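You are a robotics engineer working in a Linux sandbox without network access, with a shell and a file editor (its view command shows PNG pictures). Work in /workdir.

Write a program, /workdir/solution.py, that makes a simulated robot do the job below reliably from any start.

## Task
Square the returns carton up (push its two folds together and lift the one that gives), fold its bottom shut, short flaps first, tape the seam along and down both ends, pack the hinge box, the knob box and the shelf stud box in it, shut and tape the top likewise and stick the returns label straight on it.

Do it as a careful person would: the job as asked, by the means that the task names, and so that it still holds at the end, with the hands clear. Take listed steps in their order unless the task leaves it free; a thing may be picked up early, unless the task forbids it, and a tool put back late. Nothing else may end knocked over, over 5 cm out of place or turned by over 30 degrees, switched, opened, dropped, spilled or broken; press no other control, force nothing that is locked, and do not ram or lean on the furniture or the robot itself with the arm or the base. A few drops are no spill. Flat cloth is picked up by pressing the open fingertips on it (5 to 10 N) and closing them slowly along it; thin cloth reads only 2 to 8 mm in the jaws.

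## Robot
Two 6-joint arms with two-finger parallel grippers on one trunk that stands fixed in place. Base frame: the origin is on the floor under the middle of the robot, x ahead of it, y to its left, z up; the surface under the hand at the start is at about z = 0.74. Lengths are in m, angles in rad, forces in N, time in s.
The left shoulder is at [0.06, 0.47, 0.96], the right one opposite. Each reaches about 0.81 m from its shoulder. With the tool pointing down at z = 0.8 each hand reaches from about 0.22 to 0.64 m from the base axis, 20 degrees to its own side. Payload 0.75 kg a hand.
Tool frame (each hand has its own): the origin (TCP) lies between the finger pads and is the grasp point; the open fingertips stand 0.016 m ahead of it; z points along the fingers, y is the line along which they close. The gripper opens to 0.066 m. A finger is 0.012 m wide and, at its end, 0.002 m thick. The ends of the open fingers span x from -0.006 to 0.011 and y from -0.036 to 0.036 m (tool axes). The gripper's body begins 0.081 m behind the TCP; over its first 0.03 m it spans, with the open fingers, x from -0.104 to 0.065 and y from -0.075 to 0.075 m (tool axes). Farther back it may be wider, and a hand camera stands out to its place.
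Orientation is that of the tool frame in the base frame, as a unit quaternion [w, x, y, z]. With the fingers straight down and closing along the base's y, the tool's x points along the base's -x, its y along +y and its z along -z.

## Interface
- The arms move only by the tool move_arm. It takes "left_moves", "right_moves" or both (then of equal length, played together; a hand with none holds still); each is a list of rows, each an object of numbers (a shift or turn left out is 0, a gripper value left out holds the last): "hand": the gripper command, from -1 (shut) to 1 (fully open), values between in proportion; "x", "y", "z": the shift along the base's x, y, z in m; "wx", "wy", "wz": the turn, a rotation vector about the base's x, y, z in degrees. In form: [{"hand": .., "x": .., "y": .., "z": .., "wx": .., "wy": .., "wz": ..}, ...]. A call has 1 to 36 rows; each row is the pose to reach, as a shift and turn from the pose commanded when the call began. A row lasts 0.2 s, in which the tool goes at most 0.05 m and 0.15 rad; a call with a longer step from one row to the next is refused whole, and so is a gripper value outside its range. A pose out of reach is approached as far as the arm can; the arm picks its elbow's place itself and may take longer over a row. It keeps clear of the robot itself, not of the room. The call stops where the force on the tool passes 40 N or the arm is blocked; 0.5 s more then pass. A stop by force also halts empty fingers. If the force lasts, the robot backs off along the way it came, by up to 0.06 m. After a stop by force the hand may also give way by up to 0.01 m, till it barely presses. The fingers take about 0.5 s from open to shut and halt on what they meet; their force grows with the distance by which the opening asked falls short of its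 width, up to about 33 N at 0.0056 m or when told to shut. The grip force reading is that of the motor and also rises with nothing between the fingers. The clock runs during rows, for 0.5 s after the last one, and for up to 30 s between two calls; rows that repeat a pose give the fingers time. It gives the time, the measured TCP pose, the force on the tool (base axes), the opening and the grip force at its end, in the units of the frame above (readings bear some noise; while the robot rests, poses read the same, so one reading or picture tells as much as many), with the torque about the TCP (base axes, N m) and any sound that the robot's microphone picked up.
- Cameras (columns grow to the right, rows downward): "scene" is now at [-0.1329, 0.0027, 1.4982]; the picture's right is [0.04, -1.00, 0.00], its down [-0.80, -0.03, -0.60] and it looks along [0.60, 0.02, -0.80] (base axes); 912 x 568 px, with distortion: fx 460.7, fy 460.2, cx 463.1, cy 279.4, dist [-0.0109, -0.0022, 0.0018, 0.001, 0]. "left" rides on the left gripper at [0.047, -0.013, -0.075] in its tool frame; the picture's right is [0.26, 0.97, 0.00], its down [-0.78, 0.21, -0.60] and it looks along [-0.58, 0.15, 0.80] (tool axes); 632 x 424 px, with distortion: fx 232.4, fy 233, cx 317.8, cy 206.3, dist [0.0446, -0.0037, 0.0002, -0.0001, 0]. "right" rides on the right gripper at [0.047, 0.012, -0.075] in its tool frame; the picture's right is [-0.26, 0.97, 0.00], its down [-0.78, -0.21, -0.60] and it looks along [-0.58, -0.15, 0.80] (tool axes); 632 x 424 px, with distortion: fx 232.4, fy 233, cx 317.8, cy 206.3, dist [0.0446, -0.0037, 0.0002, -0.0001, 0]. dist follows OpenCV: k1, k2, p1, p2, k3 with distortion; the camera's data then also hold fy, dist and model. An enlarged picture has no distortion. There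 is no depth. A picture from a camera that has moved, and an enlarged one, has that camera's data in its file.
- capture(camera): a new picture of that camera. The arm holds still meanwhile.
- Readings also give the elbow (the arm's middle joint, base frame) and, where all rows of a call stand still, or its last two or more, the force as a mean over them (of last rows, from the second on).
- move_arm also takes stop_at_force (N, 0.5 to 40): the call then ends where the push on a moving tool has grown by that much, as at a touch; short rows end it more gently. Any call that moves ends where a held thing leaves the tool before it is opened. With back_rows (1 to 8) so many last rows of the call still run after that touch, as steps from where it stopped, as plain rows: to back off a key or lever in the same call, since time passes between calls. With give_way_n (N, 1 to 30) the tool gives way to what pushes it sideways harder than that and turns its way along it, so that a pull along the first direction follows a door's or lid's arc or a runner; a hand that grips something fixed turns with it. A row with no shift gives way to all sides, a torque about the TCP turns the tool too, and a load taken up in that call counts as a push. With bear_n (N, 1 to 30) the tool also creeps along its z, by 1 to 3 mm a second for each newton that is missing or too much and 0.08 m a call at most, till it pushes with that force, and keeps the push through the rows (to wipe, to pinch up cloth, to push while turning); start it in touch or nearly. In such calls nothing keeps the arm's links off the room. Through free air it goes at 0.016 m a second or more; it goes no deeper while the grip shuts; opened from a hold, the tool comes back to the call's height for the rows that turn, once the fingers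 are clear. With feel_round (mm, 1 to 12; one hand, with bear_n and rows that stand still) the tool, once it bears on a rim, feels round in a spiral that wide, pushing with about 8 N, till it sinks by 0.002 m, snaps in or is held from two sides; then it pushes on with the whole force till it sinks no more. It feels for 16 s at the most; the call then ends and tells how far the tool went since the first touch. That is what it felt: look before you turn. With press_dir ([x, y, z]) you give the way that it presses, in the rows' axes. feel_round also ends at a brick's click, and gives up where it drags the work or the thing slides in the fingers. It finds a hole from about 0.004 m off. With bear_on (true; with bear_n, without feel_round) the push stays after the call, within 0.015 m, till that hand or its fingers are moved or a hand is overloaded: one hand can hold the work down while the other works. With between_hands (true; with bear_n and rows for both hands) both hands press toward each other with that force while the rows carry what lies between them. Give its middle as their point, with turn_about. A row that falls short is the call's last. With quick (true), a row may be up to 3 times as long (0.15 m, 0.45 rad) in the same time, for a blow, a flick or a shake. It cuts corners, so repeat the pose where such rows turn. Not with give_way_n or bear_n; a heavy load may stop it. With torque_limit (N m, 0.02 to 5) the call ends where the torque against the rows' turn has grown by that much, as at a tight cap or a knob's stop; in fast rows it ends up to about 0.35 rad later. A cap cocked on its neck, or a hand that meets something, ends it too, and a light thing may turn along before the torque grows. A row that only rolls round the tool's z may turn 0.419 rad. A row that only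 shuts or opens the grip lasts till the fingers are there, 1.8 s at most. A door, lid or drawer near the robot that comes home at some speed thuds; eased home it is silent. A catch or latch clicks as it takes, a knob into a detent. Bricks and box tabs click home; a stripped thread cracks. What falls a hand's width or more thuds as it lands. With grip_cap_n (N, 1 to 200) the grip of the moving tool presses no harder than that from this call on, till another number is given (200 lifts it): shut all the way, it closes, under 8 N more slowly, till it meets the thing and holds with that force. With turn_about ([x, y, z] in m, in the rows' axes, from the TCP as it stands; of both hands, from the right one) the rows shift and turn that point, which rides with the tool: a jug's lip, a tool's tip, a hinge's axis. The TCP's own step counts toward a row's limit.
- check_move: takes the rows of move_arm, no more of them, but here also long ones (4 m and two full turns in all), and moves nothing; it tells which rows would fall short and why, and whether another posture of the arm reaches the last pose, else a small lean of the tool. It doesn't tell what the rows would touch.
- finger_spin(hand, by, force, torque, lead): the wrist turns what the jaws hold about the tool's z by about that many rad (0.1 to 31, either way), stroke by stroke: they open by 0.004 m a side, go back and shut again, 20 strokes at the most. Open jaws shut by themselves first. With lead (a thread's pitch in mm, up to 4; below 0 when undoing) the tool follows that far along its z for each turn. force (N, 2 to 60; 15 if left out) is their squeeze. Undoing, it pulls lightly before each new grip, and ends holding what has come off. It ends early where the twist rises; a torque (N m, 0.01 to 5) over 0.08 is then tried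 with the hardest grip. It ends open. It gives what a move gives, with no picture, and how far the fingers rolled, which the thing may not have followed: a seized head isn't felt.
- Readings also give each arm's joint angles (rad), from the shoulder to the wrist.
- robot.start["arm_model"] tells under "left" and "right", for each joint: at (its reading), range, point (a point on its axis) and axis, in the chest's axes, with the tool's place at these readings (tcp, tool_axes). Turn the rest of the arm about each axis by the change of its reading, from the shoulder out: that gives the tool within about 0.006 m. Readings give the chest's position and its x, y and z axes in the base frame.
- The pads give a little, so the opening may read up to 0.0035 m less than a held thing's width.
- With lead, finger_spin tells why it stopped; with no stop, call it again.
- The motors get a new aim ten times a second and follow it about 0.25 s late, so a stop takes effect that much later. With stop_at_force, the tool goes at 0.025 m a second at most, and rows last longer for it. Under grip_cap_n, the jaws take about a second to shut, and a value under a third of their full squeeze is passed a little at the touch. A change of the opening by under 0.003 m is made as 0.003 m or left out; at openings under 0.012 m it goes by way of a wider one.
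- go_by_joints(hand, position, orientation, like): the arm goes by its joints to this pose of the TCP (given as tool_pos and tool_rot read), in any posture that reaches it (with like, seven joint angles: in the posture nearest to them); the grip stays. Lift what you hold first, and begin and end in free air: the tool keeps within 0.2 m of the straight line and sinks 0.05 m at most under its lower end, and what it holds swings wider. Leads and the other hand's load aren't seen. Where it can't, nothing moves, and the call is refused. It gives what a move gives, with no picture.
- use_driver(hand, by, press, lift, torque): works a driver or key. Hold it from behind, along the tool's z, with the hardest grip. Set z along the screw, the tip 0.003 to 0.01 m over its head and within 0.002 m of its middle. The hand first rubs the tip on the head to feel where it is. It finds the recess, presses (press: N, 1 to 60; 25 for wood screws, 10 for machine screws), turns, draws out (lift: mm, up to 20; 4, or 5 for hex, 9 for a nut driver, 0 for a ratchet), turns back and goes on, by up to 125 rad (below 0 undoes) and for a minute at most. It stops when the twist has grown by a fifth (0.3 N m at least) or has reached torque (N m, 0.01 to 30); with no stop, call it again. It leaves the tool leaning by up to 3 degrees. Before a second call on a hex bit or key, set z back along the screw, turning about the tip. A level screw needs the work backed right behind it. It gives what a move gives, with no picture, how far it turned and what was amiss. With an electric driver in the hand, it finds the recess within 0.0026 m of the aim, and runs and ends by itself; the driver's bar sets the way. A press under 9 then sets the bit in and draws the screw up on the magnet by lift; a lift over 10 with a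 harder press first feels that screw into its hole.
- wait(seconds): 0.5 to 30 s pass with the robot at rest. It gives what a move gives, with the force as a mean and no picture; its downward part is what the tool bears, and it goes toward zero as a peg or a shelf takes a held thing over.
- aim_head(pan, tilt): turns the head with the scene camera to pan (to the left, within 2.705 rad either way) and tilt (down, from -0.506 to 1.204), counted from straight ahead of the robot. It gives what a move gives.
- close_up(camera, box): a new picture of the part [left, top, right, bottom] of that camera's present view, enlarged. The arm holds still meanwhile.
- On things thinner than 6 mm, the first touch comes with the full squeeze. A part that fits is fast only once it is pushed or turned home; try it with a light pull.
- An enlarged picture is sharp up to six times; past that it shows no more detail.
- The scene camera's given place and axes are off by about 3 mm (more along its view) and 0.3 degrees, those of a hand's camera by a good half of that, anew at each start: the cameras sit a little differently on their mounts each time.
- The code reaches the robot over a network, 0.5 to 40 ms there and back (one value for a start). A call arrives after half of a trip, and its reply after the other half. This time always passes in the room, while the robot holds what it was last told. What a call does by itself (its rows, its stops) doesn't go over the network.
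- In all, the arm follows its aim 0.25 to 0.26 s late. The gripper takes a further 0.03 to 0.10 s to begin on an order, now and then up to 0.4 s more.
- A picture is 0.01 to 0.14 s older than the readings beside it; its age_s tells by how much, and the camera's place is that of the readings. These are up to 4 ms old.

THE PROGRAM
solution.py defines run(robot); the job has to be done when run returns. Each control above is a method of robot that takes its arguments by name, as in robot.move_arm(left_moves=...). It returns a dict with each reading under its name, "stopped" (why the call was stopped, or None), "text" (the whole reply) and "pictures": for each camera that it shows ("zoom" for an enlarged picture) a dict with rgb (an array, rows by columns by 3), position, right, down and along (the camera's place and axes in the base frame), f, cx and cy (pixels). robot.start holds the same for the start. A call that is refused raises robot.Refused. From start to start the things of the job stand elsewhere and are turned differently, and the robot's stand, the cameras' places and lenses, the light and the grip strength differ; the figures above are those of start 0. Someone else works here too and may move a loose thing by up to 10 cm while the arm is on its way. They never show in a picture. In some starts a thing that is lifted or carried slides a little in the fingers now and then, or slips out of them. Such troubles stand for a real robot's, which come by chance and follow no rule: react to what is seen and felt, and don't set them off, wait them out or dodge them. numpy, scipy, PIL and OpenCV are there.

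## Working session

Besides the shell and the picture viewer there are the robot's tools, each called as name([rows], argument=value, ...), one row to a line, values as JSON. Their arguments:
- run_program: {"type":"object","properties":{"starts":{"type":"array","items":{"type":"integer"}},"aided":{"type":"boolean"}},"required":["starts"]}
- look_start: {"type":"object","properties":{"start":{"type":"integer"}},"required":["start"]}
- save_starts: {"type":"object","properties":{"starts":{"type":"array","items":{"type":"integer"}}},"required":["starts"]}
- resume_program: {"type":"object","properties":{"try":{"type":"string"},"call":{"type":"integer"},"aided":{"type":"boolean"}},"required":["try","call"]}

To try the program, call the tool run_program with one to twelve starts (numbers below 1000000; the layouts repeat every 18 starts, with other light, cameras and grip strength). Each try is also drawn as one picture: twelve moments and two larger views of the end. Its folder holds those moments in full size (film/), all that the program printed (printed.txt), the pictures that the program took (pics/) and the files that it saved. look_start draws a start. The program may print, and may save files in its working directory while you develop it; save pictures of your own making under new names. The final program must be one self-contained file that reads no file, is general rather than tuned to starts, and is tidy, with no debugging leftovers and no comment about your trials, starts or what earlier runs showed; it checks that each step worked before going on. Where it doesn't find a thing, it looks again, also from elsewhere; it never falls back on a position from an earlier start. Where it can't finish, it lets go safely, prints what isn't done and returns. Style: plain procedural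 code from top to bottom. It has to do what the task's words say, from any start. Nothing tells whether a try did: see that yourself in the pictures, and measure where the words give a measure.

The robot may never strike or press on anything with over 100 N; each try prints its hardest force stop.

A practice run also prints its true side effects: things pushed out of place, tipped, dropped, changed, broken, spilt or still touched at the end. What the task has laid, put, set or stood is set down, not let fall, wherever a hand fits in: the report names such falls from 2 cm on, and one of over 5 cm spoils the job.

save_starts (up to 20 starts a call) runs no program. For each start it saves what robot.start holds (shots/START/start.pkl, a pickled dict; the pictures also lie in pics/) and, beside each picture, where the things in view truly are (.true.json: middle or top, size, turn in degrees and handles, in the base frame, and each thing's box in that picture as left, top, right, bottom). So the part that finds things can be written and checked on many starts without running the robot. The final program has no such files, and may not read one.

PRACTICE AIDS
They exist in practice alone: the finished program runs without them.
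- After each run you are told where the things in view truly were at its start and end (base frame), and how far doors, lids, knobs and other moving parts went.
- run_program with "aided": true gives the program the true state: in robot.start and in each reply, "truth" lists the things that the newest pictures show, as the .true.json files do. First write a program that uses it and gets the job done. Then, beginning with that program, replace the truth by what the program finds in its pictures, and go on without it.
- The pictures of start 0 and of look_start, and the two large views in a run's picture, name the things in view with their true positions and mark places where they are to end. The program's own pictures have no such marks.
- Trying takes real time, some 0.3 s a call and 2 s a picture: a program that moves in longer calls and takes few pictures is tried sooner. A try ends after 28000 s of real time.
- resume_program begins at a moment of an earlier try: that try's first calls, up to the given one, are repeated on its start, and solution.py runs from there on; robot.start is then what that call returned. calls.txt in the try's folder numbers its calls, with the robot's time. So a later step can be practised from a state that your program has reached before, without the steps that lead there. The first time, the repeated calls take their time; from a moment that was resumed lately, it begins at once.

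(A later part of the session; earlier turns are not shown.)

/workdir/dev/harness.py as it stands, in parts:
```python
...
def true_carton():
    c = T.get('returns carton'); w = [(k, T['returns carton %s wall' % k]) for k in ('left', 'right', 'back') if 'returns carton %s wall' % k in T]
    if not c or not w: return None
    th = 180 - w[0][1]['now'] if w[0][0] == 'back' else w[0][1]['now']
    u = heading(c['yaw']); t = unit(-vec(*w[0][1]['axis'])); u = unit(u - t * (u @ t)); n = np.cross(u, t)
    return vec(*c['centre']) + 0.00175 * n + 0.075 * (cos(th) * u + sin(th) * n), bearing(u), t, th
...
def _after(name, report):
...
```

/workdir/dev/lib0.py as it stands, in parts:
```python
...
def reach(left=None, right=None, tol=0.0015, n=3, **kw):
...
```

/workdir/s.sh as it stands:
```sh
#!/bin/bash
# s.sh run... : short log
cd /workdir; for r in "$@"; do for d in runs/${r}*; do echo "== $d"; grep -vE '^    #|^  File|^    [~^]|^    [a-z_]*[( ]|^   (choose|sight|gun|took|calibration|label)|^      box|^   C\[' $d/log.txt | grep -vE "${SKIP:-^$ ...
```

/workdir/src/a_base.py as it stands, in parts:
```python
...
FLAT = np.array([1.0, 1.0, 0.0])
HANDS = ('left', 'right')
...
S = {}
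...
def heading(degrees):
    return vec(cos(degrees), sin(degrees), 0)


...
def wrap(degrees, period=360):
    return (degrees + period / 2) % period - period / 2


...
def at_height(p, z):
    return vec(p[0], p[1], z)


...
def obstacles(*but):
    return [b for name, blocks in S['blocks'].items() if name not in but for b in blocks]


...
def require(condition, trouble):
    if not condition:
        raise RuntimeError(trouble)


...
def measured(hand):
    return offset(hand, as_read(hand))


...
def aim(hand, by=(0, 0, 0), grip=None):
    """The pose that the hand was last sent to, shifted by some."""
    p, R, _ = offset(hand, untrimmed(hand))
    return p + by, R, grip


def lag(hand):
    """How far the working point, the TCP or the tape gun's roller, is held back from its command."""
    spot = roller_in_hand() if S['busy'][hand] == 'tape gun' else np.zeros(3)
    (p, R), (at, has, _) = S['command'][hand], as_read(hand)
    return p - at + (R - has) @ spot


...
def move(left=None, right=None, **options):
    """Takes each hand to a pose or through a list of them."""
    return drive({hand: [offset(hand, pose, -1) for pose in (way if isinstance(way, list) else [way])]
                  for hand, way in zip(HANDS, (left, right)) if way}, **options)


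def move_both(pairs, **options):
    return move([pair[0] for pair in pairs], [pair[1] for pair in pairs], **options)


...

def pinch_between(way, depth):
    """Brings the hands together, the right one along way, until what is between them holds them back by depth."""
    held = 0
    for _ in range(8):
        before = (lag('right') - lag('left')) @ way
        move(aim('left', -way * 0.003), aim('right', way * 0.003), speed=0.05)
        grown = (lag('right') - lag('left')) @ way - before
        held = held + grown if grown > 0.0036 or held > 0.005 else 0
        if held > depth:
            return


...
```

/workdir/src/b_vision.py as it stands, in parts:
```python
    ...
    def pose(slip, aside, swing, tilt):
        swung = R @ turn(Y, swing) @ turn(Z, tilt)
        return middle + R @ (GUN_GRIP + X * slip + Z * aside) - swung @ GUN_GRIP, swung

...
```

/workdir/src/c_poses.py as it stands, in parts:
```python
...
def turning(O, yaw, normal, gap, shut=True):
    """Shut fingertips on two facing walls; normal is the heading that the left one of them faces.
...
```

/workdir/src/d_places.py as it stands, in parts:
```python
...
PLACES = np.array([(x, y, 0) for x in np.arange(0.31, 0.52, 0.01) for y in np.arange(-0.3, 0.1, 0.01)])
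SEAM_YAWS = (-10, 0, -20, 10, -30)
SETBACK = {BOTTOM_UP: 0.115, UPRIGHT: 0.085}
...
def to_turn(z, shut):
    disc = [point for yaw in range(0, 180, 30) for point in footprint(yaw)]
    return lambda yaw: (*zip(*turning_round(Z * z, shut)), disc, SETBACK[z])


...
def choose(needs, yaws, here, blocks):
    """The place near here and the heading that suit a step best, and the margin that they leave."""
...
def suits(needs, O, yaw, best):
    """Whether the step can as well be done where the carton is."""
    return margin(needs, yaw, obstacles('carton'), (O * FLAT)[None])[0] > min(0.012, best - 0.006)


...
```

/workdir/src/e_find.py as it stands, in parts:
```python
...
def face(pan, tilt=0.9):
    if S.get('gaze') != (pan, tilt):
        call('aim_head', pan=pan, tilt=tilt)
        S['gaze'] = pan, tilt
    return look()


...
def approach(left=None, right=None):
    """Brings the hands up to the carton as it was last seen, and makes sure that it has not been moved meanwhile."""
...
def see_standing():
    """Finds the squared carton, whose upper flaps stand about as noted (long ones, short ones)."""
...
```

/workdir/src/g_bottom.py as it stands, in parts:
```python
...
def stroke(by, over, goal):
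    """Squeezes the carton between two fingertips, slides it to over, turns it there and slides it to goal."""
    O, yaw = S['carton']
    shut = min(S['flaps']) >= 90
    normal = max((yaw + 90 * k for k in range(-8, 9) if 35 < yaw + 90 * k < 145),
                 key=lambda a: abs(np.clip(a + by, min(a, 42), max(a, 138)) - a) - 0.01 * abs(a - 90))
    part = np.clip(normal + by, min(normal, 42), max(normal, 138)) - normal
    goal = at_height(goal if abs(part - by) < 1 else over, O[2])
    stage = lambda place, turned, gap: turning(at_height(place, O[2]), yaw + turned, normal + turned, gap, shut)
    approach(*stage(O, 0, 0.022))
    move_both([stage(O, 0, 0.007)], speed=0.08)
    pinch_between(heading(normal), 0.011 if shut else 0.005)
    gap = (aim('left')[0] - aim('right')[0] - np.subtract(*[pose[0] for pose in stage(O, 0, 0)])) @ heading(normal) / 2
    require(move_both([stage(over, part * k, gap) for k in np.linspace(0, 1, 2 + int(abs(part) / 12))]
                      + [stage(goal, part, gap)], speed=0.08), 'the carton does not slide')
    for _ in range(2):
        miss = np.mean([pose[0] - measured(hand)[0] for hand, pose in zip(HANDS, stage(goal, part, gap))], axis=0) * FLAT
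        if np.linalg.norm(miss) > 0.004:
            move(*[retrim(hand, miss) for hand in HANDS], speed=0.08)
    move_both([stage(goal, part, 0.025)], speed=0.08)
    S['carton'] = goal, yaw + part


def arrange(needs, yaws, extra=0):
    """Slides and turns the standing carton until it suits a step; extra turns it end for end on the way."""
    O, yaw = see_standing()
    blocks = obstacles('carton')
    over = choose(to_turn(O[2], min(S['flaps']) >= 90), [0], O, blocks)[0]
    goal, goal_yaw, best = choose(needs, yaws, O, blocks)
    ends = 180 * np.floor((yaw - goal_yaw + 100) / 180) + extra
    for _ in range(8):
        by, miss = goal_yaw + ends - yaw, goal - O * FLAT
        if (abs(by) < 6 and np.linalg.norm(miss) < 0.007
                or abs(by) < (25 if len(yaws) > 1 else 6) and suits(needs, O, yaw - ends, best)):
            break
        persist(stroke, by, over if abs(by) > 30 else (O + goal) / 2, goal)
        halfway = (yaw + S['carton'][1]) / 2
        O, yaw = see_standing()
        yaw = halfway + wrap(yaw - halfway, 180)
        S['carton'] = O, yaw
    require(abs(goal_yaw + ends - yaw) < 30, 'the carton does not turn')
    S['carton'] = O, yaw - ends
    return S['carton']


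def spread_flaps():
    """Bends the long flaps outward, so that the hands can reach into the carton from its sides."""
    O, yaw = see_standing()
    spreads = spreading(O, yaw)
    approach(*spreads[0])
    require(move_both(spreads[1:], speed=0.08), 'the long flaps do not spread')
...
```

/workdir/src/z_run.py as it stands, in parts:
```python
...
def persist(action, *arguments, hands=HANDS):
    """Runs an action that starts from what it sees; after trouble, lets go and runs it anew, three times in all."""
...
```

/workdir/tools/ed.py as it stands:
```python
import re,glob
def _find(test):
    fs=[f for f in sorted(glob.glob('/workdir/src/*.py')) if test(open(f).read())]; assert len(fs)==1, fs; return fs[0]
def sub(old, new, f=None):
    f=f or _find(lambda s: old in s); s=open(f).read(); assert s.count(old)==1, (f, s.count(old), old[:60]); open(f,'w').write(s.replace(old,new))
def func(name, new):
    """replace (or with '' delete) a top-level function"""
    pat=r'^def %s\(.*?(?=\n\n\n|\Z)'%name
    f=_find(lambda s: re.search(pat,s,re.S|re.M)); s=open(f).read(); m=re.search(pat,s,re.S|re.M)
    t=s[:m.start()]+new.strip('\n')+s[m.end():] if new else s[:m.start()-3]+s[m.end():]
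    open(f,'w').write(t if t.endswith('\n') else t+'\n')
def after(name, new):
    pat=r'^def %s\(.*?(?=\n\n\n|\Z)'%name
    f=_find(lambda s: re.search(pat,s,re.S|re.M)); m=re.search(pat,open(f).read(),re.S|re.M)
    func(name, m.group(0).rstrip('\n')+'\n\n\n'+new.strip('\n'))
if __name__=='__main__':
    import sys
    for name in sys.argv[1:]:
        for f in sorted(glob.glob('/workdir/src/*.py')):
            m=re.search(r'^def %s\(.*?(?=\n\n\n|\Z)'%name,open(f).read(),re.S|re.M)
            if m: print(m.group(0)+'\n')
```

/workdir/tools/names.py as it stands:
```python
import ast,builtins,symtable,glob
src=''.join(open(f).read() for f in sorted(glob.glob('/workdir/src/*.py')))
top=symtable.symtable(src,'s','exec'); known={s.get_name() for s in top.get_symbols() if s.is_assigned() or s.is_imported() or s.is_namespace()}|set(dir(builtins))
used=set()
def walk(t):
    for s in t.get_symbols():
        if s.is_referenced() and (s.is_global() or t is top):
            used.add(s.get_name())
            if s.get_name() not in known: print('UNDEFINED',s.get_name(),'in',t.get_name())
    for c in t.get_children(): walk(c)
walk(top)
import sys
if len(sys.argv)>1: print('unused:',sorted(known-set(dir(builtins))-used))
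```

resume_program(try="105_start5", call=249, aided=true)

```text
start 5: the program ran to its end; ended at 1580 s after 1225 calls; force stops 0; side effects: none; picture: runs/109_start5/film.png
truly, at the start (base frame, m): hinge box middle [0.448, 0.242, 0.759], turned 179.0 degrees; returns carton inside top [0.463, -0.145, 0.818], turned -100.0 degrees; knob box middle [0.351, 0.072, 0.759], turned 33.0 degrees; shelf stud box middle [0.526, 0.04, 0.754], turned 158.0 degrees; returns label middle [0.585, 0.174, 0.815], turned -97.0 degrees; returns carton left bottom flap middle [0.429, -0.103, 0.748], turned to 0.0 degrees (shut 90.0, open 0.0); returns carton front bottom flap middle [0.419, -0.137, 0.742], turned to 0.0 degrees (shut 90.0, open 0.0); returns carton back bottom flap middle [0.394, -0.285, 0.751], turned to 0.0 degrees (shut 90.0, open 0.0); returns carton left wall middle [0.513, -0.118, 0.748], turned to 2.0 degrees (shut 90.0, open 0.0); returns carton right bottom flap middle [0.392, -0.32, 0.744], turned to -0.0 degrees (shut 90.0, open 0.0); returns carton back wall middle [0.482, -0.3, 0.751], turned to 178.0 degrees (shut 90.0, open 0.0); returns carton left top flap middle [0.596, -0.132, 0.748], turned to 0.0 degrees (shut 90.0, open 0.0); returns carton front top flap middle [0.594, -0.167, 0.742], turned to 0.0 degrees (shut 90.0, open 0.0); returns carton back top flap middle [0.569, -0.315, 0.751], turned to 0.0 degrees (shut 90.0, open 0.0)
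truly, at the end (base frame, m): returns carton middle [0.435, -0.14, 0.866], turned -18.0 degrees; hinge box middle [0.441, 0.31, 0.759], turned 28.0 degrees; returns carton inside top [0.459, -0.067, 0.911], turned -18.0 degrees; knob box middle [0.343, 0.372, 0.759], turned -150.0 degrees; shelf stud box middle [0.589, 0.331, 0.754], turned 90.0 degrees; returns label middle [0.585, 0.174, 0.815], turned -97.0 degrees; returns carton back wall middle [0.488, 0.004, 0.866], turned to 92.3 degrees (shut 90.0, open 0.0); returns carton front bottom flap middle [0.447, -0.104, 0.918], turned to 89.3 degrees (shut 90.0, open 0.0); returns carton back bottom flap middle [0.476, -0.032, 0.917], turned to 90.2 degrees (shut 90.0, open 0.0); returns carton left bottom flap middle [0.391, -0.046, 0.913], turned to 90.1 degrees (shut 90.0, open 0.0); returns carton left wall middle [0.355, -0.033, 0.866], turned to 87.7 degrees (shut 90.0, open 0.0); returns carton front top flap middle [0.435, -0.14, 0.778], turned to 0.5 degrees (shut 90.0, open 0.0); returns carton back top flap middle [0.488, 0.003, 0.778], turned to 0.9 degrees (shut 90.0, open 0.0); returns carton left top flap middle [0.355, -0.033, 0.782], turned to -1.0 degrees (shut 90.0, open 0.0); returns carton right top flap middle [0.568, -0.103, 0.782], turned to -0.8 degrees (shut 90.0, open 0.0); label feeder middle [0.611, 0.17, 0.777], turned -97.0 degrees
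truly, parts that move: returns carton left bottom flap turns from 90 (shut) to 0 (open) degrees: 0 at the start, 0 to 91.1 on the way, 90.1 at the end; returns carton front bottom flap turns from 90 (shut) to 0 (open) degrees: 0 at the start, -0.9 to 90.4 on the way, 89.3 at the end; returns carton back bottom flap turns from 90 (shut) to 0 (open) degrees: 0 at the start, -0.3 to 90.4 on the way, 90.2 at the end; returns carton left wall turns from 90 (shut) to 0 (open) degrees: 2 at the start, 2 to 87.9 on the way, 87.7 at the end; returns carton right bottom flap turns from 90 (shut) to 0 (open) degrees: -0 at the start, -0 to 92.5 on the way, 91.5 at the end; returns carton back wall turns from 90 (shut) to 0 (open) degrees: 178 at the start, 92.1 to 178 on the way, 92.3 at the end; returns carton left top flap turns from 90 (shut) to 0 (open) degrees: 0 at the start, -1.3 to 0 on the way, -1 at the end; returns carton front top flap turns from 90 (shut) to 0 (open) degrees: 0 at the start, -1.9 to 2.7 on the way, 0.5 at the end
Trying again, because the carton has been moved
Trying again, because the carton has been moved
Trying again, because the carton has been moved
Trying again, because the carton has been moved
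   STOP #1102 stopped in row 1 (left hand): the arm was blocked (hand on something outside); the commanded pose is now the measured one
Trying again, because the carton has been moved
Trying again, because the carton has been moved
    raise RuntimeError('the tape has gaps')
RuntimeError: the tape has gaps
```

```bash
cd /workdir && ./s.sh 109
```

```text
== runs/109_start5
 c #955 [0.436 -0.054] -195.1 [] m0.92 err [1 6] 0.9 th87.7 bb=90 fb=90 lb=90 rb=92 
 c #970 [0.439 -0.052] -197.3 [] m0.92 err [-0 7] 0.7 th87.7 bb=90 fb=90 lb=90 rb=92 
 c #984 [0.44 -0.054] -198.8 [] m0.92 err [2 7] 0.2 th87.7 bb=90 fb=90 lb=90 rb=92 
 c #998 [0.442 -0.054] -198.1 [] m0.95 err [1 7] 0.9 th87.7 bb=90 fb=90 lb=90 rb=92 
 c #1012 [0.443 -0.055] -199.5 [] m0.93 err [1 6] 0.5 th87.7 bb=90 fb=90 lb=90 rb=92 
 c #1026 [0.444 -0.055] -198.6 [] m0.90 err [1 6] 0.4 th87.7 bb=90 fb=90 lb=90 rb=92 
MARK 1026 arrange t=1115 O[0.443 -0.061 0.866] y-19.0 th87.7 bb=90 fb=90 lb=90 rb=92 
 c #1028 [0.443 -0.056] -18.5 [] m0.87 
 tape #1029 ########## near wall False
 c #1030 [0.442 -0.055] -18.6 [] m0.86 
 c #1043 [0.429 -0.067] -44.9 [] m0.89 err [1 5] -0.9 th87.7 bb=90 fb=90 lb=90 
 c #1056 [0.433 -0.075] -137.9 [] m0.91 err [-5 12] -4.9 th87.7 bb=90 fb=90 lb=90 rb=92 
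Trying again, because the carton has been moved
 c #1081 [0.411 -0.046] -184.0 [] m0.92 err [-0 6] 0.0 th87.7 bb=90 fb=90 lb=90 rb=92 
 c #1097 [0.432 -0.053] -201.3 [] m0.95 err [1 6] 0.7 th87.7 bb=90 fb=90 lb=90 rb=92 
MARK 1097 arrange t=1192 O[0.431 -0.059 0.866] y158.0 th87.7 bb=90 fb=90 lb=90 rb=92 
 c #1099 [0.432 -0.052] -20.9 [] m0.95 err [0 7] 1.1 th87.7 bb=90 fb=90 lb=90 rb=92 
 STOP #1102 stopped in row 1 (left hand): the arm was blocked (hand on something outside); the commanded pose 
Trying again, because the carton has been moved
 c #1110 [0.407 -0.031] -2.6 [] m0.89 
MARK 1130 take_gun t=1234 O[0.409 -0.036 0.866] y177.0 th87.7 bb=90 fb=90 rb=92 
MARK 1138 put_gun_back t=1249 O[0.409 -0.036 0.866] y177.0 th87.7 bb=90 fb=90 rb=92 
 c #1144 [0.407 -0.031] -2.9 [] m0.89 
 tape #1145 ########## near wall True
 c #1146 [0.407 -0.032] -2.7 [] m0.90 
 c #1159 [0.416 -0.024] -43.8 [] m0.92 err [2 5] 1.2 th87.7 bb=90 fb=90 rb=92 
 c #1174 [0.38 0.016] -134.3 [] m0.87 err [1 6] -0.3 th87.7 bb=90 fb=90 lb=90 rb=92 
 c #1188 [0.436 -0.058] -200.2 [] m0.92 err [1 7] 0.8 th87.7 bb=90 fb=90 lb=90 rb=92 
MARK 1188 arrange t=1302 O[0.435 -0.064 0.866] y-21.0 th87.7 bb=90 fb=90 lb=90 rb=92 
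 c #1190 [0.434 -0.058] -20.2 [] m0.86 
 tape #1191 ########## near wall False
 c #1192 [0.434 -0.058] -20.2 [] m0.86 
 c #1206 [0.424 -0.06 ] -43.5 [] m0.88 err [1 5] 0.5 th87.7 bb=90 fb=90 lb=90 
 c #1220 [0.436 -0.078] -136.6 [] m0.91 err [-2 7] -2.6 th87.7 bb=90 fb=90 lb=90 rb=92 
 c #1237 [0.477 -0.067] -195.7 [] m0.93 err [0 7] 0.3 th87.7 bb=90 fb=90 lb=90 rb=92 
 c #1251 [0.479 -0.066] -196.7 [] m0.88 err [2 6] 0.3 th87.7 bb=90 fb=90 lb=90 rb=92 
 c #1266 [0.48 -0.069] -198.3 [] m0.89 err [2 7] 0.7 th87.7 bb=90 fb=90 lb=90 rb=92 
 c #1280 [0.479 -0.065] -196.7 [] m0.89 err [1 7] 0.3 th87.7 bb=90 fb=90 lb=90 rb=92 
 c #1295 [0.48 -0.065] -195.5 [] m0.92 err [1 6] 0.5 th87.7 bb=90 fb=90 lb=90 rb=92 
 c #1310 [0.482 -0.066] -197.3 [] m0.88 err [0 7] -0.3 th87.7 bb=90 fb=90 lb=90 rb=92 
MARK 1310 arrange t=1409 O[0.482 -0.073 0.866] y163.0 th87.7 bb=90 fb=90 lb=90 rb=92 
 c #1312 [0.482 -0.066] -17.4 [] m0.88 err [0 8] -0.4 th87.7 bb=90 fb=90 lb=90 rb=92 
MARK 1332 take_gun t=1434 O[0.482 -0.073 0.866] y163.0 th87.7 bb=90 fb=89 rb=92 
MARK 1340 put_gun_back t=1448 O[0.482 -0.073 0.866] y163.0 th87.7 bb=90 fb=89 rb=92 
 c #1346 [0.48 -0.068] -17.3 [] m0.86 
 tape #1347 ########## near wall True
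 c #1348 [0.481 -0.068] -17.4 [] m0.86 
 c #1362 [0.464 -0.069] -46.6 [] m0.91 err [0 7] -1.6 th87.7 bb=90 fb=89 rb=92 
 c #1376 [0.462 -0.072] -136.7 [] m0.91 err [-6 14] -4.7 th87.7 bb=90 fb=89 lb=90 rb=92 
Trying again, because the carton has been moved
 c #1403 [0.453 -0.054] -186.0 [] m0.93 err [1 5] -0.0 th87.7 bb=90 fb=89 lb=90 
 c #1417 [0.464 -0.065] -199.3 [] m0.89 err [0 6] 0.7 th87.7 bb=90 fb=89 lb=90 rb=92 
 c #1431 [0.464 -0.065] -200.5 [] m0.90 err [1 7] 0.5 th87.7 bb=90 fb=89 lb=90 rb=92 
 c #1445 [0.463 -0.064] -199.9 [] m0.92 err [2 6] 0.1 th87.7 bb=90 fb=89 lb=90 rb=92 
 c #1459 [0.462 -0.062] -198.5 [] m0.92 err [1 6] 0.5 th87.7 bb=90 fb=89 lb=90 rb=92 
 c #1473 [0.462 -0.062] -197.7 [] m0.90 err [1 6] 0.3 th87.7 bb=90 fb=89 lb=90 rb=92 
MARK 1473 arrange t=1580 O[0.462 -0.068 0.866] y-18.0 th87.7 bb=90 fb=89 lb=90 rb=92 
RuntimeError: the tape has gaps
 at error #1473 l[0.456 0.051 0.9 ] lag[2 1 4] F[5 -3 -1] o0 r[0.387 -0.156 0.903] lag[-1 -4 5] F[3 3 0] o0
MARK 1473 error t=1580 O[0.462 -0.068 0.866] y-18.0 th87.7 bb=90 fb=89 lb=90 rb=92 
```

```bash
cd /workdir && N=200 ./s.sh 109 | sed 's/ th8.*//' | grep -v "^ c #[6-9]" | head -52
```

```text
== runs/109_start5
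 c #256 [0.413 -0.055] -19.0 [0 -2 87 91] m0.92 
 raised flap False
 c #286 [0.422 -0.044] -17.5 [] m0.92 err [-1 7] 0.5
MARK 286 fold_long t=400 O[0.422 -0.051 0.866] y-18.0
MARK 295 take_gun t=416 O[0.422 -0.051 0.866] y-18.0
 c #328 [0.421 -0.044] -17.8 [] m0.92 err [-1 6] 0.2
 tape #329 .#...##### near wall False
 wall done
MARK 371 put_gun_back t=490 O[0.421 -0.046 0.866] y-16.0
 c #377 [0.42 -0.04] -15.3 [] m0.88 
 tape #378 .....##### near wall False
 c #379 [0.421 -0.04 ] -15.3 [] m0.87 
 c #392 [0.419 -0.036] -43.4 [] m0.92 err [1 6] 0.6
 c #406 [0.393 -0.01 ] -134.8 [] m0.93 err [0 5] 0.2
 c #422 [0.456 -0.061] -197.4 [] m0.92 err [-0 7] 0.6
 c #436 [0.459 -0.062] -197.4 [] m0.92 err [0 6] 0.6
 c #450 [0.457 -0.059] -193.6 [] m0.90 err [-0 5] -0.6
 c #464 [0.456 -0.059] -197.7 [] m0.93 err [-0 7] 0.3
 c #478 [0.457 -0.061] -197.7 [] m0.92 err [-0 7] 0.3
 c #497 [0.46 -0.062] -197.7 [] m0.95 
MARK 497 arrange t=600 
 c #498 [0.459 -0.062] -18.1 [] m0.87 
MARK 519 take_gun t=628 O[0.459 -0.068 0.866] y161.0
 c #553 [0.46 -0.062] -18.6 [] m0.91 err [0 5] 0.4
 tape #554 ###.###### near wall True
MARK 562 put_gun_back t=675 O[0.459 -0.068 0.866] y161.0
 c #568 [0.46 -0.062] -18.1 [] m0.87 
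 tape #569 ########## near wall True
 c #570 [0.46 -0.062] -18.1 [] m0.86 
 c #583 [0.454 -0.059] -46.3 [] m0.92 err [1 6] -1.3
 c #597 [0.46 -0.07] -133.8 [] m0.92 err [1 8] 0.2
Trying again, because the carton has been moved
MARK 693 arrange t=798 O[0.459 -0.069 0.866] y-18.0
 tape #696 ########## near wall False
Trying again, because the carton has been moved
MARK 822 arrange t=916 O[0.456 -0.067 0.866] y161.0
MARK 845 take_gun t=941 O[0.456 -0.067 0.866] y161.0
 wall done
MARK 893 put_gun_back t=993 O[0.455 -0.06 0.866] y164.0
 tape #900 ########## near wall True
Trying again, because the carton has been moved
 c #1012 [0.443 -0.055] -199.5 [] m0.93 err [1 6] 0.5
 c #1026 [0.444 -0.055] -198.6 [] m0.90 err [1 6] 0.4
MARK 1026 arrange t=1115 O[0.443 -0.061 0.866] y-19.0
 c #1028 [0.443 -0.056] -18.5 [] m0.87 
 tape #1029 ########## near wall False
 c #1030 [0.442 -0.055] -18.6 [] m0.86 
 c #1043 [0.429 -0.067] -44.9 [] m0.89 err [1 5] -0.9
 c #1056 [0.433 -0.075] -137.9 [] m0.91 err [-5 12] -4.9
Trying again, because the carton has been moved
 c #1081 [0.411 -0.046] -184.0 [] m0.92 err [-0 6] 0.0
```

```bash
cd /workdir && ./b.sh -r 109_start5 497 'V["verbose"]=2; see_standing(); stroke(-2, vec(0.445,-0.056,0), vec(0.43,-0.05,0)); V["verbose"]=0; see_standing()'
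```

```text
built
```

resume_program(try="109_start5", call=497, aided=true)

```text
start 5: the program ran to its end; ended at 615 s after 17 calls; force stops 0; side effects: none; picture: runs/110_start5/film.png
truly, at the start (base frame, m): hinge box middle [0.448, 0.242, 0.759], turned 179.0 degrees; returns carton inside top [0.463, -0.145, 0.818], turned -100.0 degrees; knob box middle [0.351, 0.072, 0.759], turned 33.0 degrees; shelf stud box middle [0.526, 0.04, 0.754], turned 158.0 degrees; returns label middle [0.585, 0.174, 0.815], turned -97.0 degrees; returns carton left bottom flap middle [0.429, -0.103, 0.748], turned to 0.0 degrees (shut 90.0, open 0.0); returns carton front bottom flap middle [0.419, -0.137, 0.742], turned to 0.0 degrees (shut 90.0, open 0.0); returns carton back bottom flap middle [0.394, -0.285, 0.751], turned to 0.0 degrees (shut 90.0, open 0.0); returns carton left wall middle [0.513, -0.118, 0.748], turned to 2.0 degrees (shut 90.0, open 0.0); returns carton right bottom flap middle [0.392, -0.32, 0.744], turned to -0.0 degrees (shut 90.0, open 0.0); returns carton back wall middle [0.482, -0.3, 0.751], turned to 178.0 degrees (shut 90.0, open 0.0); returns carton left top flap middle [0.596, -0.132, 0.748], turned to 0.0 degrees (shut 90.0, open 0.0); returns carton front top flap middle [0.594, -0.167, 0.742], turned to 0.0 degrees (shut 90.0, open 0.0); returns carton back top flap middle [0.569, -0.315, 0.751], turned to 0.0 degrees (shut 90.0, open 0.0)
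truly, at the end (base frame, m): returns carton middle [0.487, 0.005, 0.866], turned 163.0 degrees; hinge box middle [0.441, 0.31, 0.759], turned 28.0 degrees; returns carton inside top [0.465, -0.069, 0.911], turned 163.0 degrees; knob box middle [0.343, 0.372, 0.759], turned -150.0 degrees; shelf stud box middle [0.589, 0.331, 0.754], turned 90.0 degrees; returns label middle [0.585, 0.174, 0.815], turned -97.0 degrees; returns carton back wall middle [0.438, -0.141, 0.866], turned to 92.2 degrees (shut 90.0, open 0.0); returns carton back bottom flap middle [0.449, -0.104, 0.917], turned to 90.2 degrees (shut 90.0, open 0.0); returns carton front bottom flap middle [0.476, -0.032, 0.917], turned to 90.2 degrees (shut 90.0, open 0.0); returns carton right bottom flap middle [0.391, -0.048, 0.912], turned to 91.9 degrees (shut 90.0, open 0.0); returns carton right wall middle [0.355, -0.036, 0.866], turned to 87.8 degrees (shut 90.0, open 0.0); returns carton front top flap middle [0.487, 0.005, 0.778], turned to -0.1 degrees (shut 90.0, open 0.0); returns carton back top flap middle [0.438, -0.14, 0.778], turned to 1.0 degrees (shut 90.0, open 0.0); returns carton left bottom flap middle [0.533, -0.088, 0.913], turned to 90.7 degrees (shut 90.0, open 0.0); returns carton right top flap middle [0.355, -0.036, 0.782], turned to -1.0 degrees (shut 90.0, open 0.0); returns carton left top flap middle [0.57, -0.101, 0.782], turned to -1.2 degrees (shut 90.0, open 0.0)
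truly, parts that move: returns carton left bottom flap turns from 90 (shut) to 0 (open) degrees: 0 at the start, 0 to 91.1 on the way, 90.7 at the end; returns carton front bottom flap turns from 90 (shut) to 0 (open) degrees: 0 at the start, -0.9 to 90.4 on the way, 90.2 at the end; returns carton back bottom flap turns from 90 (shut) to 0 (open) degrees: 0 at the start, -0.3 to 90.4 on the way, 90.2 at the end; returns carton left wall turns from 90 (shut) to 0 (open) degrees: 2 at the start, 2 to 87.9 on the way, 87.8 at the end; returns carton right bottom flap turns from 90 (shut) to 0 (open) degrees: -0 at the start, -0 to 92.5 on the way, 91.9 at the end; returns carton back wall turns from 90 (shut) to 0 (open) degrees: 178 at the start, 92.1 to 178 on the way, 92.2 at the end; returns carton left top flap turns from 90 (shut) to 0 (open) degrees: 0 at the start, -1.3 to 0 on the way, -1.2 at the end; returns carton front top flap turns from 90 (shut) to 0 (open) degrees: 0 at the start, -1.4 to 2.7 on the way, -0.1 at the end
```

```bash
cd /workdir && cat runs/110*/log.txt | sed 's/  */ /g; s/ o0//g; s/th87.*rb=9. //; s/0\././g' | cut -c1-150
```

```text
 carton #498 [ .459 -.062] -18.3 [] m.85 
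 C[ 2 -6 0] -1 #500 l[.495 .042 .909] lag[-1 -1 2] F[ 2 -1 1] r[ .429 -.168 .907] lag[4 6 3] F[-4 -2 0]
 C[ 2 -6 0] -1 #501 l[.492 .045 .9 ] lag[-2 -2 10] F[ 4 -3 0] r[ .429 -.168 .907] lag[4 5 3] F[-3 -2 0]
 C[ 2 -6 0] -1 #503 l[.484 .032 .905] lag[ 1 -3 6] F[-4 4 0] r[ .434 -.154 .909] lag[3 5 1] F[-4 -2 1]
 C[ 2 -6 0] -1 #504 l[.485 .031 .906] lag[-1 -5 4] F[-3 2 0] r[ .436 -.152 .908] lag[2 6 2] F[-4 -2 0]
 C[ 3 -5 0] 0 #505 l[.485 .028 .907] lag[-1 -4 4] F[-4 4 0] r[ .437 -.15 .908] lag[2 8 2] F[-4 -3 0]
 C[ 2 -3 0] 0 #506 l[.485 .028 .906] lag[-3 -8 5] F[-4 6 -1] r[ .439 -.149 .907] lag[1 9 3] F[-4 -4 0]
 C[ 2 -2 0] 0 #507 l[.487 .028 .904] lag[ -6 -11 6] F[-4 6 -1] r[ .441 -.149 .906] lag[ 1 12 4] F[-6 -6 0]
 C[ 3 -1 0] 1 #508 l[.489 .028 .904] lag[ -9 -14 7] F[-3 7 0] r[ .442 -.148 .905] lag[ 0 14 5] F[-4 -7 0]
 C[4 6 0] 2 #509 l[.469 .041 .894] lag[-16 -16 17] F[ 6 0 -1] r[ .416 -.133 .901] lag[-5 11 9] F[ 3 -2 -1]
 C[ 5 -2 0] 0 #510 l[.458 .038 .893] lag[-17 -17 17] F[6 1 0] r[ .402 -.135 .903] lag[-4 9 7] F[ 2 -1 0]
 C[ 4 -5 0] 1 #511 l[.451 .052 .898] lag[ 1 1 13] F[ 5 -4 -1] r[ .385 -.155 .907] lag[ 1 -2 3] F[ 3 2 -1]
 carton #513 [ .463 -.062] -16.5 [] m.94 err [1. 6.] .5 
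```

```bash
cd /workdir && PYTHONPATH=tools python3 - <<'P'
from ed import *
func('pinch_between', '''def pinch_between(way, depth):
    """Brings the hands together, the right one along way, until what is between them holds them back by depth."""
    held = 0
    for _ in range(8):
        before, step = (lag('right') - lag('left')) @ way, 0.003 if held < 0.008 else max((depth - held) / 2, 0.002)
        move(aim('left', -way * step), aim('right', way * step), speed=0.05)
        grown = (lag('right') - lag('left')) @ way - before
        held = held + grown if grown > 0.0036 or held > 0.005 else 0
        if held > depth - 0.002:
            return
''')
sub("pinch_between(heading(normal), 0.011 if shut else 0.005)","pinch_between(heading(normal), 0.027 if shut else 0.016 if S['flaps'][1] >= 90 else 0.007)")
sub("""    stage = lambda place, turned, gap: turning(at_height(place, O[2]), yaw + turned, normal + turned, gap, shut)
    approach(*stage(O, 0, 0.022))
    move_both([stage(O, 0, 0.007)], speed=0.08)
""","""    stage = lambda place, turned, gap, lift=0.008: turning(at_height(place, O[2] + lift), yaw + turned, normal + turned, gap, shut)
    approach(*stage(O, 0, 0.022, 0))
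    move_both([stage(O, 0, 0.007, 0)], speed=0.08)
""")
sub("move_both([stage(goal, part, 0.025)], speed=0.08)","move_both([stage(goal, part, gap, 0), stage(goal, part, 0.025, 0)], speed=0.08)")
P
./b.sh -r 109_start5 497 'V["verbose"]=2; see_standing(); stroke(-2, vec(0.445,-0.056,0), vec(0.43,-0.05,0)); V["verbose"]=0
for k in range(3): arrange(to_tape(BOTTOM_UP), SEAM_YAWS, -180)'
```

```text
built
```

resume_program(try="109_start5", call=497, aided=true)

```text
start 5: the program ran to its end; ended at 921 s after 331 calls; force stops 0; side effects: none; picture: runs/111_start5/film.png
truly, at the start (base frame, m): hinge box middle [0.448, 0.242, 0.759], turned 179.0 degrees; returns carton inside top [0.463, -0.145, 0.818], turned -100.0 degrees; knob box middle [0.351, 0.072, 0.759], turned 33.0 degrees; shelf stud box middle [0.526, 0.04, 0.754], turned 158.0 degrees; returns label middle [0.585, 0.174, 0.815], turned -97.0 degrees; returns carton left bottom flap middle [0.429, -0.103, 0.748], turned to 0.0 degrees (shut 90.0, open 0.0); returns carton front bottom flap middle [0.419, -0.137, 0.742], turned to 0.0 degrees (shut 90.0, open 0.0); returns carton back bottom flap middle [0.394, -0.285, 0.751], turned to 0.0 degrees (shut 90.0, open 0.0); returns carton left wall middle [0.513, -0.118, 0.748], turned to 2.0 degrees (shut 90.0, open 0.0); returns carton right bottom flap middle [0.392, -0.32, 0.744], turned to -0.0 degrees (shut 90.0, open 0.0); returns carton back wall middle [0.482, -0.3, 0.751], turned to 178.0 degrees (shut 90.0, open 0.0); returns carton left top flap middle [0.596, -0.132, 0.748], turned to 0.0 degrees (shut 90.0, open 0.0); returns carton front top flap middle [0.594, -0.167, 0.742], turned to 0.0 degrees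 (shut 90.0, open 0.0); returns carton back top flap middle [0.569, -0.315, 0.751], turned to 0.0 degrees (shut 90.0, open 0.0)
truly, at the end (base frame, m): returns carton middle [0.43, -0.14, 0.866], turned -18.0 degrees; hinge box middle [0.441, 0.31, 0.759], turned 28.0 degrees; returns carton inside top [0.454, -0.067, 0.911], turned -18.0 degrees; knob box middle [0.343, 0.372, 0.759], turned -150.0 degrees; shelf stud box middle [0.589, 0.331, 0.754], turned 90.0 degrees; returns label middle [0.585, 0.174, 0.815], turned -97.0 degrees; returns carton back wall middle [0.483, 0.004, 0.866], turned to 92.3 degrees (shut 90.0, open 0.0); returns carton back bottom flap middle [0.471, -0.032, 0.917], turned to 89.9 degrees (shut 90.0, open 0.0); returns carton front bottom flap middle [0.442, -0.104, 0.917], turned to 90.0 degrees (shut 90.0, open 0.0); returns carton left bottom flap middle [0.386, -0.046, 0.913], turned to 90.2 degrees (shut 90.0, open 0.0); returns carton front top flap middle [0.43, -0.14, 0.778], turned to 0.1 degrees (shut 90.0, open 0.0); returns carton left wall middle [0.35, -0.033, 0.866], turned to 87.7 degrees (shut 90.0, open 0.0); returns carton back top flap middle [0.483, 0.004, 0.778], turned to -0.2 degrees (shut 90.0, open 0.0); returns carton left top flap middle [0.35, -0.033, 0.782], turned to -1.1 degrees (shut 90.0, open 0.0); returns carton right wall middle [0.563, -0.102, 0.866], turned to 87.7 degrees (shut 90.0, open 0.0); returns carton right top flap middle [0.563, -0.103, 0.782], turned to -0.9 degrees (shut 90.0, open 0.0)
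truly, parts that move: returns carton left bottom flap turns from 90 (shut) to 0 (open) degrees: 0 at the start, 0 to 90.7 on the way, 90.2 at the end; returns carton front bottom flap turns from 90 (shut) to 0 (open) degrees: 0 at the start, 0 to 90.3 on the way, 90 at the end; returns carton back bottom flap turns from 90 (shut) to 0 (open) degrees: 0 at the start, 0 to 90.2 on the way, 89.9 at the end; returns carton left wall turns from 90 (shut) to 0 (open) degrees: 2 at the start, 2 to 87.8 on the way, 87.7 at the end; returns carton right bottom flap turns from 90 (shut) to 0 (open) degrees: -0 at the start, -0 to 91.9 on the way, 91.6 at the end; returns carton back wall turns from 90 (shut) to 0 (open) degrees: 178 at the start, 92.2 to 178 on the way, 92.3 at the end; returns carton left top flap turns from 90 (shut) to 0 (open) degrees: 0 at the start, -1.2 to 0 on the way, -1.1 at the end; returns carton front top flap turns from 90 (shut) to 0 (open) degrees: 0 at the start, -1.8 to 2.1 on the way, 0.1 at the end
Trying again, because the carton has been moved
Trying again, because the carton has been moved
Trying again, because the carton has been moved
```

```bash
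cd /workdir && cat runs/111*/log.txt | sed 's/  */ /g; s/ o0//g; s/th8.*rb=9. //; s/0\././g' | cut -c1-150 | tail -n +6
```

```text
 C[ 2 -4 0] 0 #505 l[.484 .027 .909] lag[-1 -4 7] F[-4 3 0] r[ .438 -.151 .908] lag[3 8 3] F[-3 -4 0]
 C[ 2 -3 0] 0 #506 l[.486 .027 .91 ] lag[-3 -7 6] F[-4 6 0] r[ .44 -.15 .908] lag[ 2 10 3] F[-4 -5 -1]
 C[ 1 -3 0] 0 #507 l[.488 .027 .909] lag[ -6 -11 7] F[-4 6 1] r[ .442 -.15 .907] lag[ 1 12 3] F[-5 -6 -1]
 C[1 0 0] 2 #508 l[.494 .027 .909] lag[-15 -19 7] F[-3 10 0] r[ .447 -.149 .905] lag[-3 18 6] F[-6 -8 0]
 C[2 8 0] 2 #509 l[.474 .042 .907] lag[-23 -22 17] F[7 1 0] r[ .42 -.131 .908] lag[-7 14 11] F[ 3 -4 -1]
 C[ 4 -1 0] -1 #510 l[.459 .037 .906] lag[-25 -23 18] F[ 7 2 -2] r[ .401 -.135 .909] lag[-6 12 10] F[ 2 -4 0]
 C[ 2 -7 0] 1 #511 l[.448 .049 .905] lag[ 0 1 12] F[ 4 -3 0] r[ .383 -.157 .907] lag[ 0 -2 4] F[ 4 2 -2]
 carton #512 [ .459 -.064] -16.6 [] m.83 err [-. 6.] .4 
 choose to_turn [ .43 -.06] 0 27
 choose to_tape [ .43 -.05] -20 24
 carton #527 [ .436 -.082] -46.1 [] m.93 err [1. 5.] -.1 
 carton #543 [ .432 -.082] -134.2 [] m.94 err [. 6.] .8 
Trying again, because the carton has been moved
 carton #569 [ .437 -.059] -195.7 [] m.94 err [1. 6.] .3 
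 carton #583 [ .423 -.05 ] -201.3 [] m.95 err [1. 6.] .7 
MARK 583 arrange t=691 real=98 O[ .422 -.056 .866] y-22.0 t[-. -. -1.] 
 carton #584 [ .422 -.05 ] -21.4 [] m.96 err [1. 6.] .6 
 choose to_turn [ .43 -.05] 0 30
 choose to_tape [ .43 -.05] -20 24
 carton #599 [ .41 -.047] -45.5 [] m.93 err [3. 5.] -.5 
 carton #613 [ .453 -.094] -133.1 [] m.94 err [-1. 6.] -.1 
 carton #629 [ .463 -.068] -197.3 [] m.94 err [. 6.] .7 
 carton #643 [ .457 -.064] -198.6 [] m.84 err [. 5.] .4 
 carton #657 [ .442 -.059] -199.2 [] m.92 err [-1. 7.] -.2 
 carton #672 [ .435 -.055] -198.2 [] m.95 err [. 6.] .8 
 carton #687 [ .435 -.058] -198.6 [] m.85 err [-1. 6.] .4 
MARK 687 arrange t=780 real=198 O[ .436 -.065 .866] y161.0 t[-. -. -1.] 
 carton #688 [ .435 -.059] -18.6 [] m.94 err [-1. 6.] .4 
 choose to_turn [ .43 -.06] 0 27
 choose to_tape [ .43 -.05] -20 24
 carton #702 [ .417 -.063] -43.2 [] m.93 err [-. 7.] -.2 
Trying again, because the carton has been moved
 carton #729 [ .421 -.074] -133.0 [] m.95 err [1. 6.] -.0 
Trying again, because the carton has been moved
 carton #756 [ .452 -.062] -193.8 [] m.85 err [-. 5.] .2 
 carton #770 [ .454 -.06 ] -195.2 [] m.84 err [1. 5.] -.2 
 carton #784 [ .456 -.065] -199.4 [] m.95 err [-1. 6.] .6 
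 carton #797 [ .454 -.062] -196.9 [] m.90 err [1. 6.] .1 
 carton #812 [ .456 -.064] -197.6 [] m.83 err [. 6.] .4 
 carton #827 [ .458 -.063] -197.6 [] m.95 err [1. 5.] .4 
MARK 827 arrange t=920 real=338 O[ .457 -.068 .866] y-18.0 t[-. -. -1.] 
```

```bash
cd /workdir && PYTHONPATH=tools python3 - <<'P'
from ed import *
func('pinch_between', '''def pinch_between(way, depth):
    """Brings the hands together, the right one along way, until what is between them holds them back by depth."""
    held = 0
    for _ in range(8):
        before = (lag('right') - lag('left')) @ way
        move(aim('left', -way * 0.003), aim('right', way * 0.003), speed=0.05)
        grown = (lag('right') - lag('left')) @ way - before
        held = held + grown if grown > 0.0036 or held > 0.005 else 0
        if held > depth:
            return
''')
func('stroke', '''def stroke(normal, by, over, goal):
    """Pinches the carton by two facing walls, slides it toward over, turns it and slides it toward goal.

    The fingertips slip along the walls, so the carton slides only the way that these face.
    """
    O, yaw = S['carton']
    shut, before, after = min(S['flaps']) >= 90, heading(normal), heading(normal + by)
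    over = O + before * ((over - O) @ before)
    goal = over + after * ((goal - over) @ after)
    stage = lambda place, turned, gap: turning(place, yaw + turned, normal + turned, gap, shut)
    approach(*stage(O, 0, 0.022))
    move_both([stage(O, 0, 0.007)], speed=0.08)
    pinch_between(before, 0.011 if shut else 0.004)
    gap = (aim('left')[0] - aim('right')[0] - np.subtract(*[pose[0] for pose in stage(O, 0, 0)])) @ before / 2
    require(move_both([stage(over, by * k, gap) for k in np.linspace(0, 1, 2 + int(abs(by) / 12))]
                      + [stage(goal, by, gap)], speed=0.08), 'the carton does not slide')
    miss = after * np.mean([(pose[0] - measured(hand)[0]) @ after for hand, pose in zip(HANDS, stage(goal, by, gap))])
    move_both([stage(goal + miss, by, gap), stage(goal + miss, by, 0.027)], speed=0.08)
    S['carton'] = goal, yaw + by


def next_stroke(yaw, by, miss):
    """Which way the left wall of the next pinch faces, and how far to turn the carton in it.

    A last turn cannot make up for a miss along its walls: the other two are pinched first, or turned into reach.
    """
    strokes = sorted(((normal, np.clip(normal + by, min(normal, 42), max(normal, 138)) - normal)
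                      for normal in yaw + 90 * np.arange(-8, 9) if 33 < normal < 147),
                     key=lambda one: 0.01 * abs(one[0] - 90) - abs(one[1]))
    normal, part = strokes[0]
    if abs(by - part) > 1 or abs(miss @ heading(normal + 90)) < 0.011:
        return normal, part
    return strokes[1] if len(strokes) > 1 else (normal, (46 if normal < 90 else 134) - normal)
''')
func('arrange', '''def arrange(needs, yaws, extra=0):
    """Slides and turns the standing carton until it suits a step; extra turns it end for end on the way."""
    O, yaw = see_standing()
    blocks = obstacles('carton')
    over = choose(to_turn(O[2], min(S['flaps']) >= 90), [0], O, blocks)[0]
    goal, goal_yaw, best = choose(needs, yaws, O, blocks)
    ends = 180 * np.floor((yaw - goal_yaw + 100) / 180) + extra

    def step():
        (O, yaw), by = S['carton'], goal_yaw + ends - S['carton'][1]
        normal, part = next_stroke(yaw, by, goal - O)
        stroke(normal, part, over if abs(part) > 35 else goal, over if abs(by - part) > 50 else goal)

    for _ in range(9):
        by = goal_yaw + ends - yaw
        if (abs(by) < 6 and np.linalg.norm(goal - O * FLAT) < 0.012
                or abs(by) < (25 if len(yaws) > 1 else 6) and suits(needs, O, yaw - ends, best)):
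            break
        persist(step)
        halfway = (yaw + 2 * S['carton'][1]) / 3
        O, yaw = see_standing()
        yaw = halfway + wrap(yaw - halfway, 180)
        S['carton'] = O, yaw
    require(abs(goal_yaw + ends - yaw) < 30, 'the carton does not turn')
    S['carton'] = O, yaw - ends
    return S['carton']
''')
sub("SEAM_YAWS, -180)","SEAM_YAWS, 180)")
sub("SEAM_YAWS = (-10, 0, -20, 10, -30)","SEAM_YAWS = (-20, -30, -10, 0, 10)")
P
cat >> dev/harness.py <<'E'
_approach = approach
def approach(*a, **k):
    before = true_carton()
    try: return _approach(*a, **k)
    except RuntimeError:
        c = true_carton(); print('   approach #%d: truly' % V['n'], before and before[:2], '->', c and c[:2], 'seen', S['carton'], 'm%.2f' % V.get('match', 0)); raise
_after('stroke', lambda r, normal, by, over, goal: print('   stroke %.0f by %.0f ->' % (normal, by), S['carton'][0][:2]))
E
./b.sh -r 109_start5 497 'V["keep"]=1
for k in range(3): arrange(to_tape(BOTTOM_UP), SEAM_YAWS, 180*(k>0))'
```

```text
built
```

resume_program(try="109_start5", call=497, aided=true)

```text
start 5: the program ran to its end; ended at 702 s after 103 calls; force stops 0; side effects: none; picture: runs/112_start5/film.png
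truly, at the start (base frame, m): hinge box middle [0.448, 0.242, 0.759], turned 179.0 degrees; returns carton inside top [0.463, -0.145, 0.818], turned -100.0 degrees; knob box middle [0.351, 0.072, 0.759], turned 33.0 degrees; shelf stud box middle [0.526, 0.04, 0.754], turned 158.0 degrees; returns label middle [0.585, 0.174, 0.815], turned -97.0 degrees; returns carton left bottom flap middle [0.429, -0.103, 0.748], turned to 0.0 degrees (shut 90.0, open 0.0); returns carton front bottom flap middle [0.419, -0.137, 0.742], turned to 0.0 degrees (shut 90.0, open 0.0); returns carton back bottom flap middle [0.394, -0.285, 0.751], turned to 0.0 degrees (shut 90.0, open 0.0); returns carton left wall middle [0.513, -0.118, 0.748], turned to 2.0 degrees (shut 90.0, open 0.0); returns carton right bottom flap middle [0.392, -0.32, 0.744], turned to -0.0 degrees (shut 90.0, open 0.0); returns carton back wall middle [0.482, -0.3, 0.751], turned to 178.0 degrees (shut 90.0, open 0.0); returns carton left top flap middle [0.596, -0.132, 0.748], turned to 0.0 degrees (shut 90.0, open 0.0); returns carton front top flap middle [0.594, -0.167, 0.742], turned to 0.0 degrees (shut 90.0, open 0.0); returns carton back top flap middle [0.569, -0.315, 0.751], turned to 0.0 degrees (shut 90.0, open 0.0)
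truly, at the end (base frame, m): returns carton middle [0.47, -0.024, 0.866], turned 149.0 degrees; hinge box middle [0.441, 0.31, 0.759], turned 28.0 degrees; returns carton inside top [0.43, -0.09, 0.911], turned 149.0 degrees; knob box middle [0.343, 0.372, 0.759], turned -150.0 degrees; shelf stud box middle [0.589, 0.331, 0.754], turned 90.0 degrees; returns label middle [0.585, 0.174, 0.815], turned -97.0 degrees; returns carton back wall middle [0.386, -0.152, 0.866], turned to 92.3 degrees (shut 90.0, open 0.0); returns carton front bottom flap middle [0.45, -0.057, 0.917], turned to 90.2 degrees (shut 90.0, open 0.0); returns carton back bottom flap middle [0.406, -0.12, 0.917], turned to 90.1 degrees (shut 90.0, open 0.0); returns carton right bottom flap middle [0.364, -0.051, 0.912], turned to 91.9 degrees (shut 90.0, open 0.0); returns carton back top flap middle [0.386, -0.153, 0.778], turned to -0.4 degrees (shut 90.0, open 0.0); returns carton left bottom flap middle [0.492, -0.125, 0.913], turned to 90.6 degrees (shut 90.0, open 0.0); returns carton right wall middle [0.332, -0.03, 0.866], turned to 87.7 degrees (shut 90.0, open 0.0); returns carton left wall middle [0.524, -0.146, 0.866], turned to 87.7 degrees (shut 90.0, open 0.0); returns carton right top flap middle [0.332, -0.03, 0.782], turned to -0.9 degrees (shut 90.0, open 0.0); returns carton left top flap middle [0.524, -0.147, 0.782], turned to -1.2 degrees (shut 90.0, open 0.0)
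truly, parts that move: returns carton left bottom flap turns from 90 (shut) to 0 (open) degrees: 0 at the start, 0 to 90.7 on the way, 90.6 at the end; returns carton front bottom flap turns from 90 (shut) to 0 (open) degrees: 0 at the start, 0 to 90.3 on the way, 90.2 at the end; returns carton back bottom flap turns from 90 (shut) to 0 (open) degrees: 0 at the start, 0 to 90.2 on the way, 90.1 at the end; returns carton left wall turns from 90 (shut) to 0 (open) degrees: 2 at the start, 2 to 87.8 on the way, 87.7 at the end; returns carton right bottom flap turns from 90 (shut) to 0 (open) degrees: -0 at the start, -0 to 91.9 on the way, 91.9 at the end; returns carton back wall turns from 90 (shut) to 0 (open) degrees: 178 at the start, 92.2 to 178 on the way, 92.3 at the end; returns carton left top flap turns from 90 (shut) to 0 (open) degrees: 0 at the start, -1.2 to 0 on the way, -1.2 at the end; returns carton front top flap turns from 90 (shut) to 0 (open) degrees: 0 at the start, -1 to 1.6 on the way, 1.1 at the end
```

```bash
cd /workdir && W=170 ./s.sh 112 | sed 's/ th8.*//; s/array//g'
```

```text
== runs/112_start5
 c #498 [0.459 -0.062] -18.2 [] m0.89 
 stroke 72 by -26 -> [0.449 -0.078]
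 c #511 [0.437 -0.08 ] -41.3 [] m0.92 err [-1 6] -0.3
MARK 511 arrange t=614 O[0.438 -0.086 0.866] y139.0
 c #512 [0.437 -0.079] -40.5 [] m0.93 err [-1 7] 0.5
 stroke 49 by 89 -> [0.43 -0.06]
 c #525 [0.393 -0.092] 45.2 [] m0.94 err [-0 4] 0.2
 stroke 45 by 93 -> [0.44 -0.069]
 c #537 [0.382 -0.128] 138.5 [] m0.96 err [0 5] 1.5
 stroke 49 by 11 -> [0.426 -0.078]
 c #548 [0.423 -0.078] 147.2 [] m0.95 err [-1 6] 0.2
MARK 548 arrange t=652 O[0.424 -0.084 0.866] y-33.0
 c #549 [0.424 -0.079] -32.5 [] m0.95 err [-0 5] 0.5
 stroke 57 by 81 -> [0.431 -0.059]
 c #561 [0.414 -0.08 ] 49.2 [] m0.93 err [1 5] 0.2
 stroke 49 by 89 -> [0.44 -0.069]
 c #573 [0.335 -0.119] 123.6 [] m0.93 err [-0 5] 0.6
 stroke 124 by 14 -> [0.365 -0.152]
 c #586 [0.359 -0.154] 139.2 [] m0.94 err [-3 9] 0.2
 stroke 49 by 11 -> [0.425 -0.077]
 c #599 [0.426 -0.082] 149.2 [] m0.96 err [-2 6] 0.2
MARK 599 arrange t=701 O[0.428 -0.088 0.866] y149.0
```

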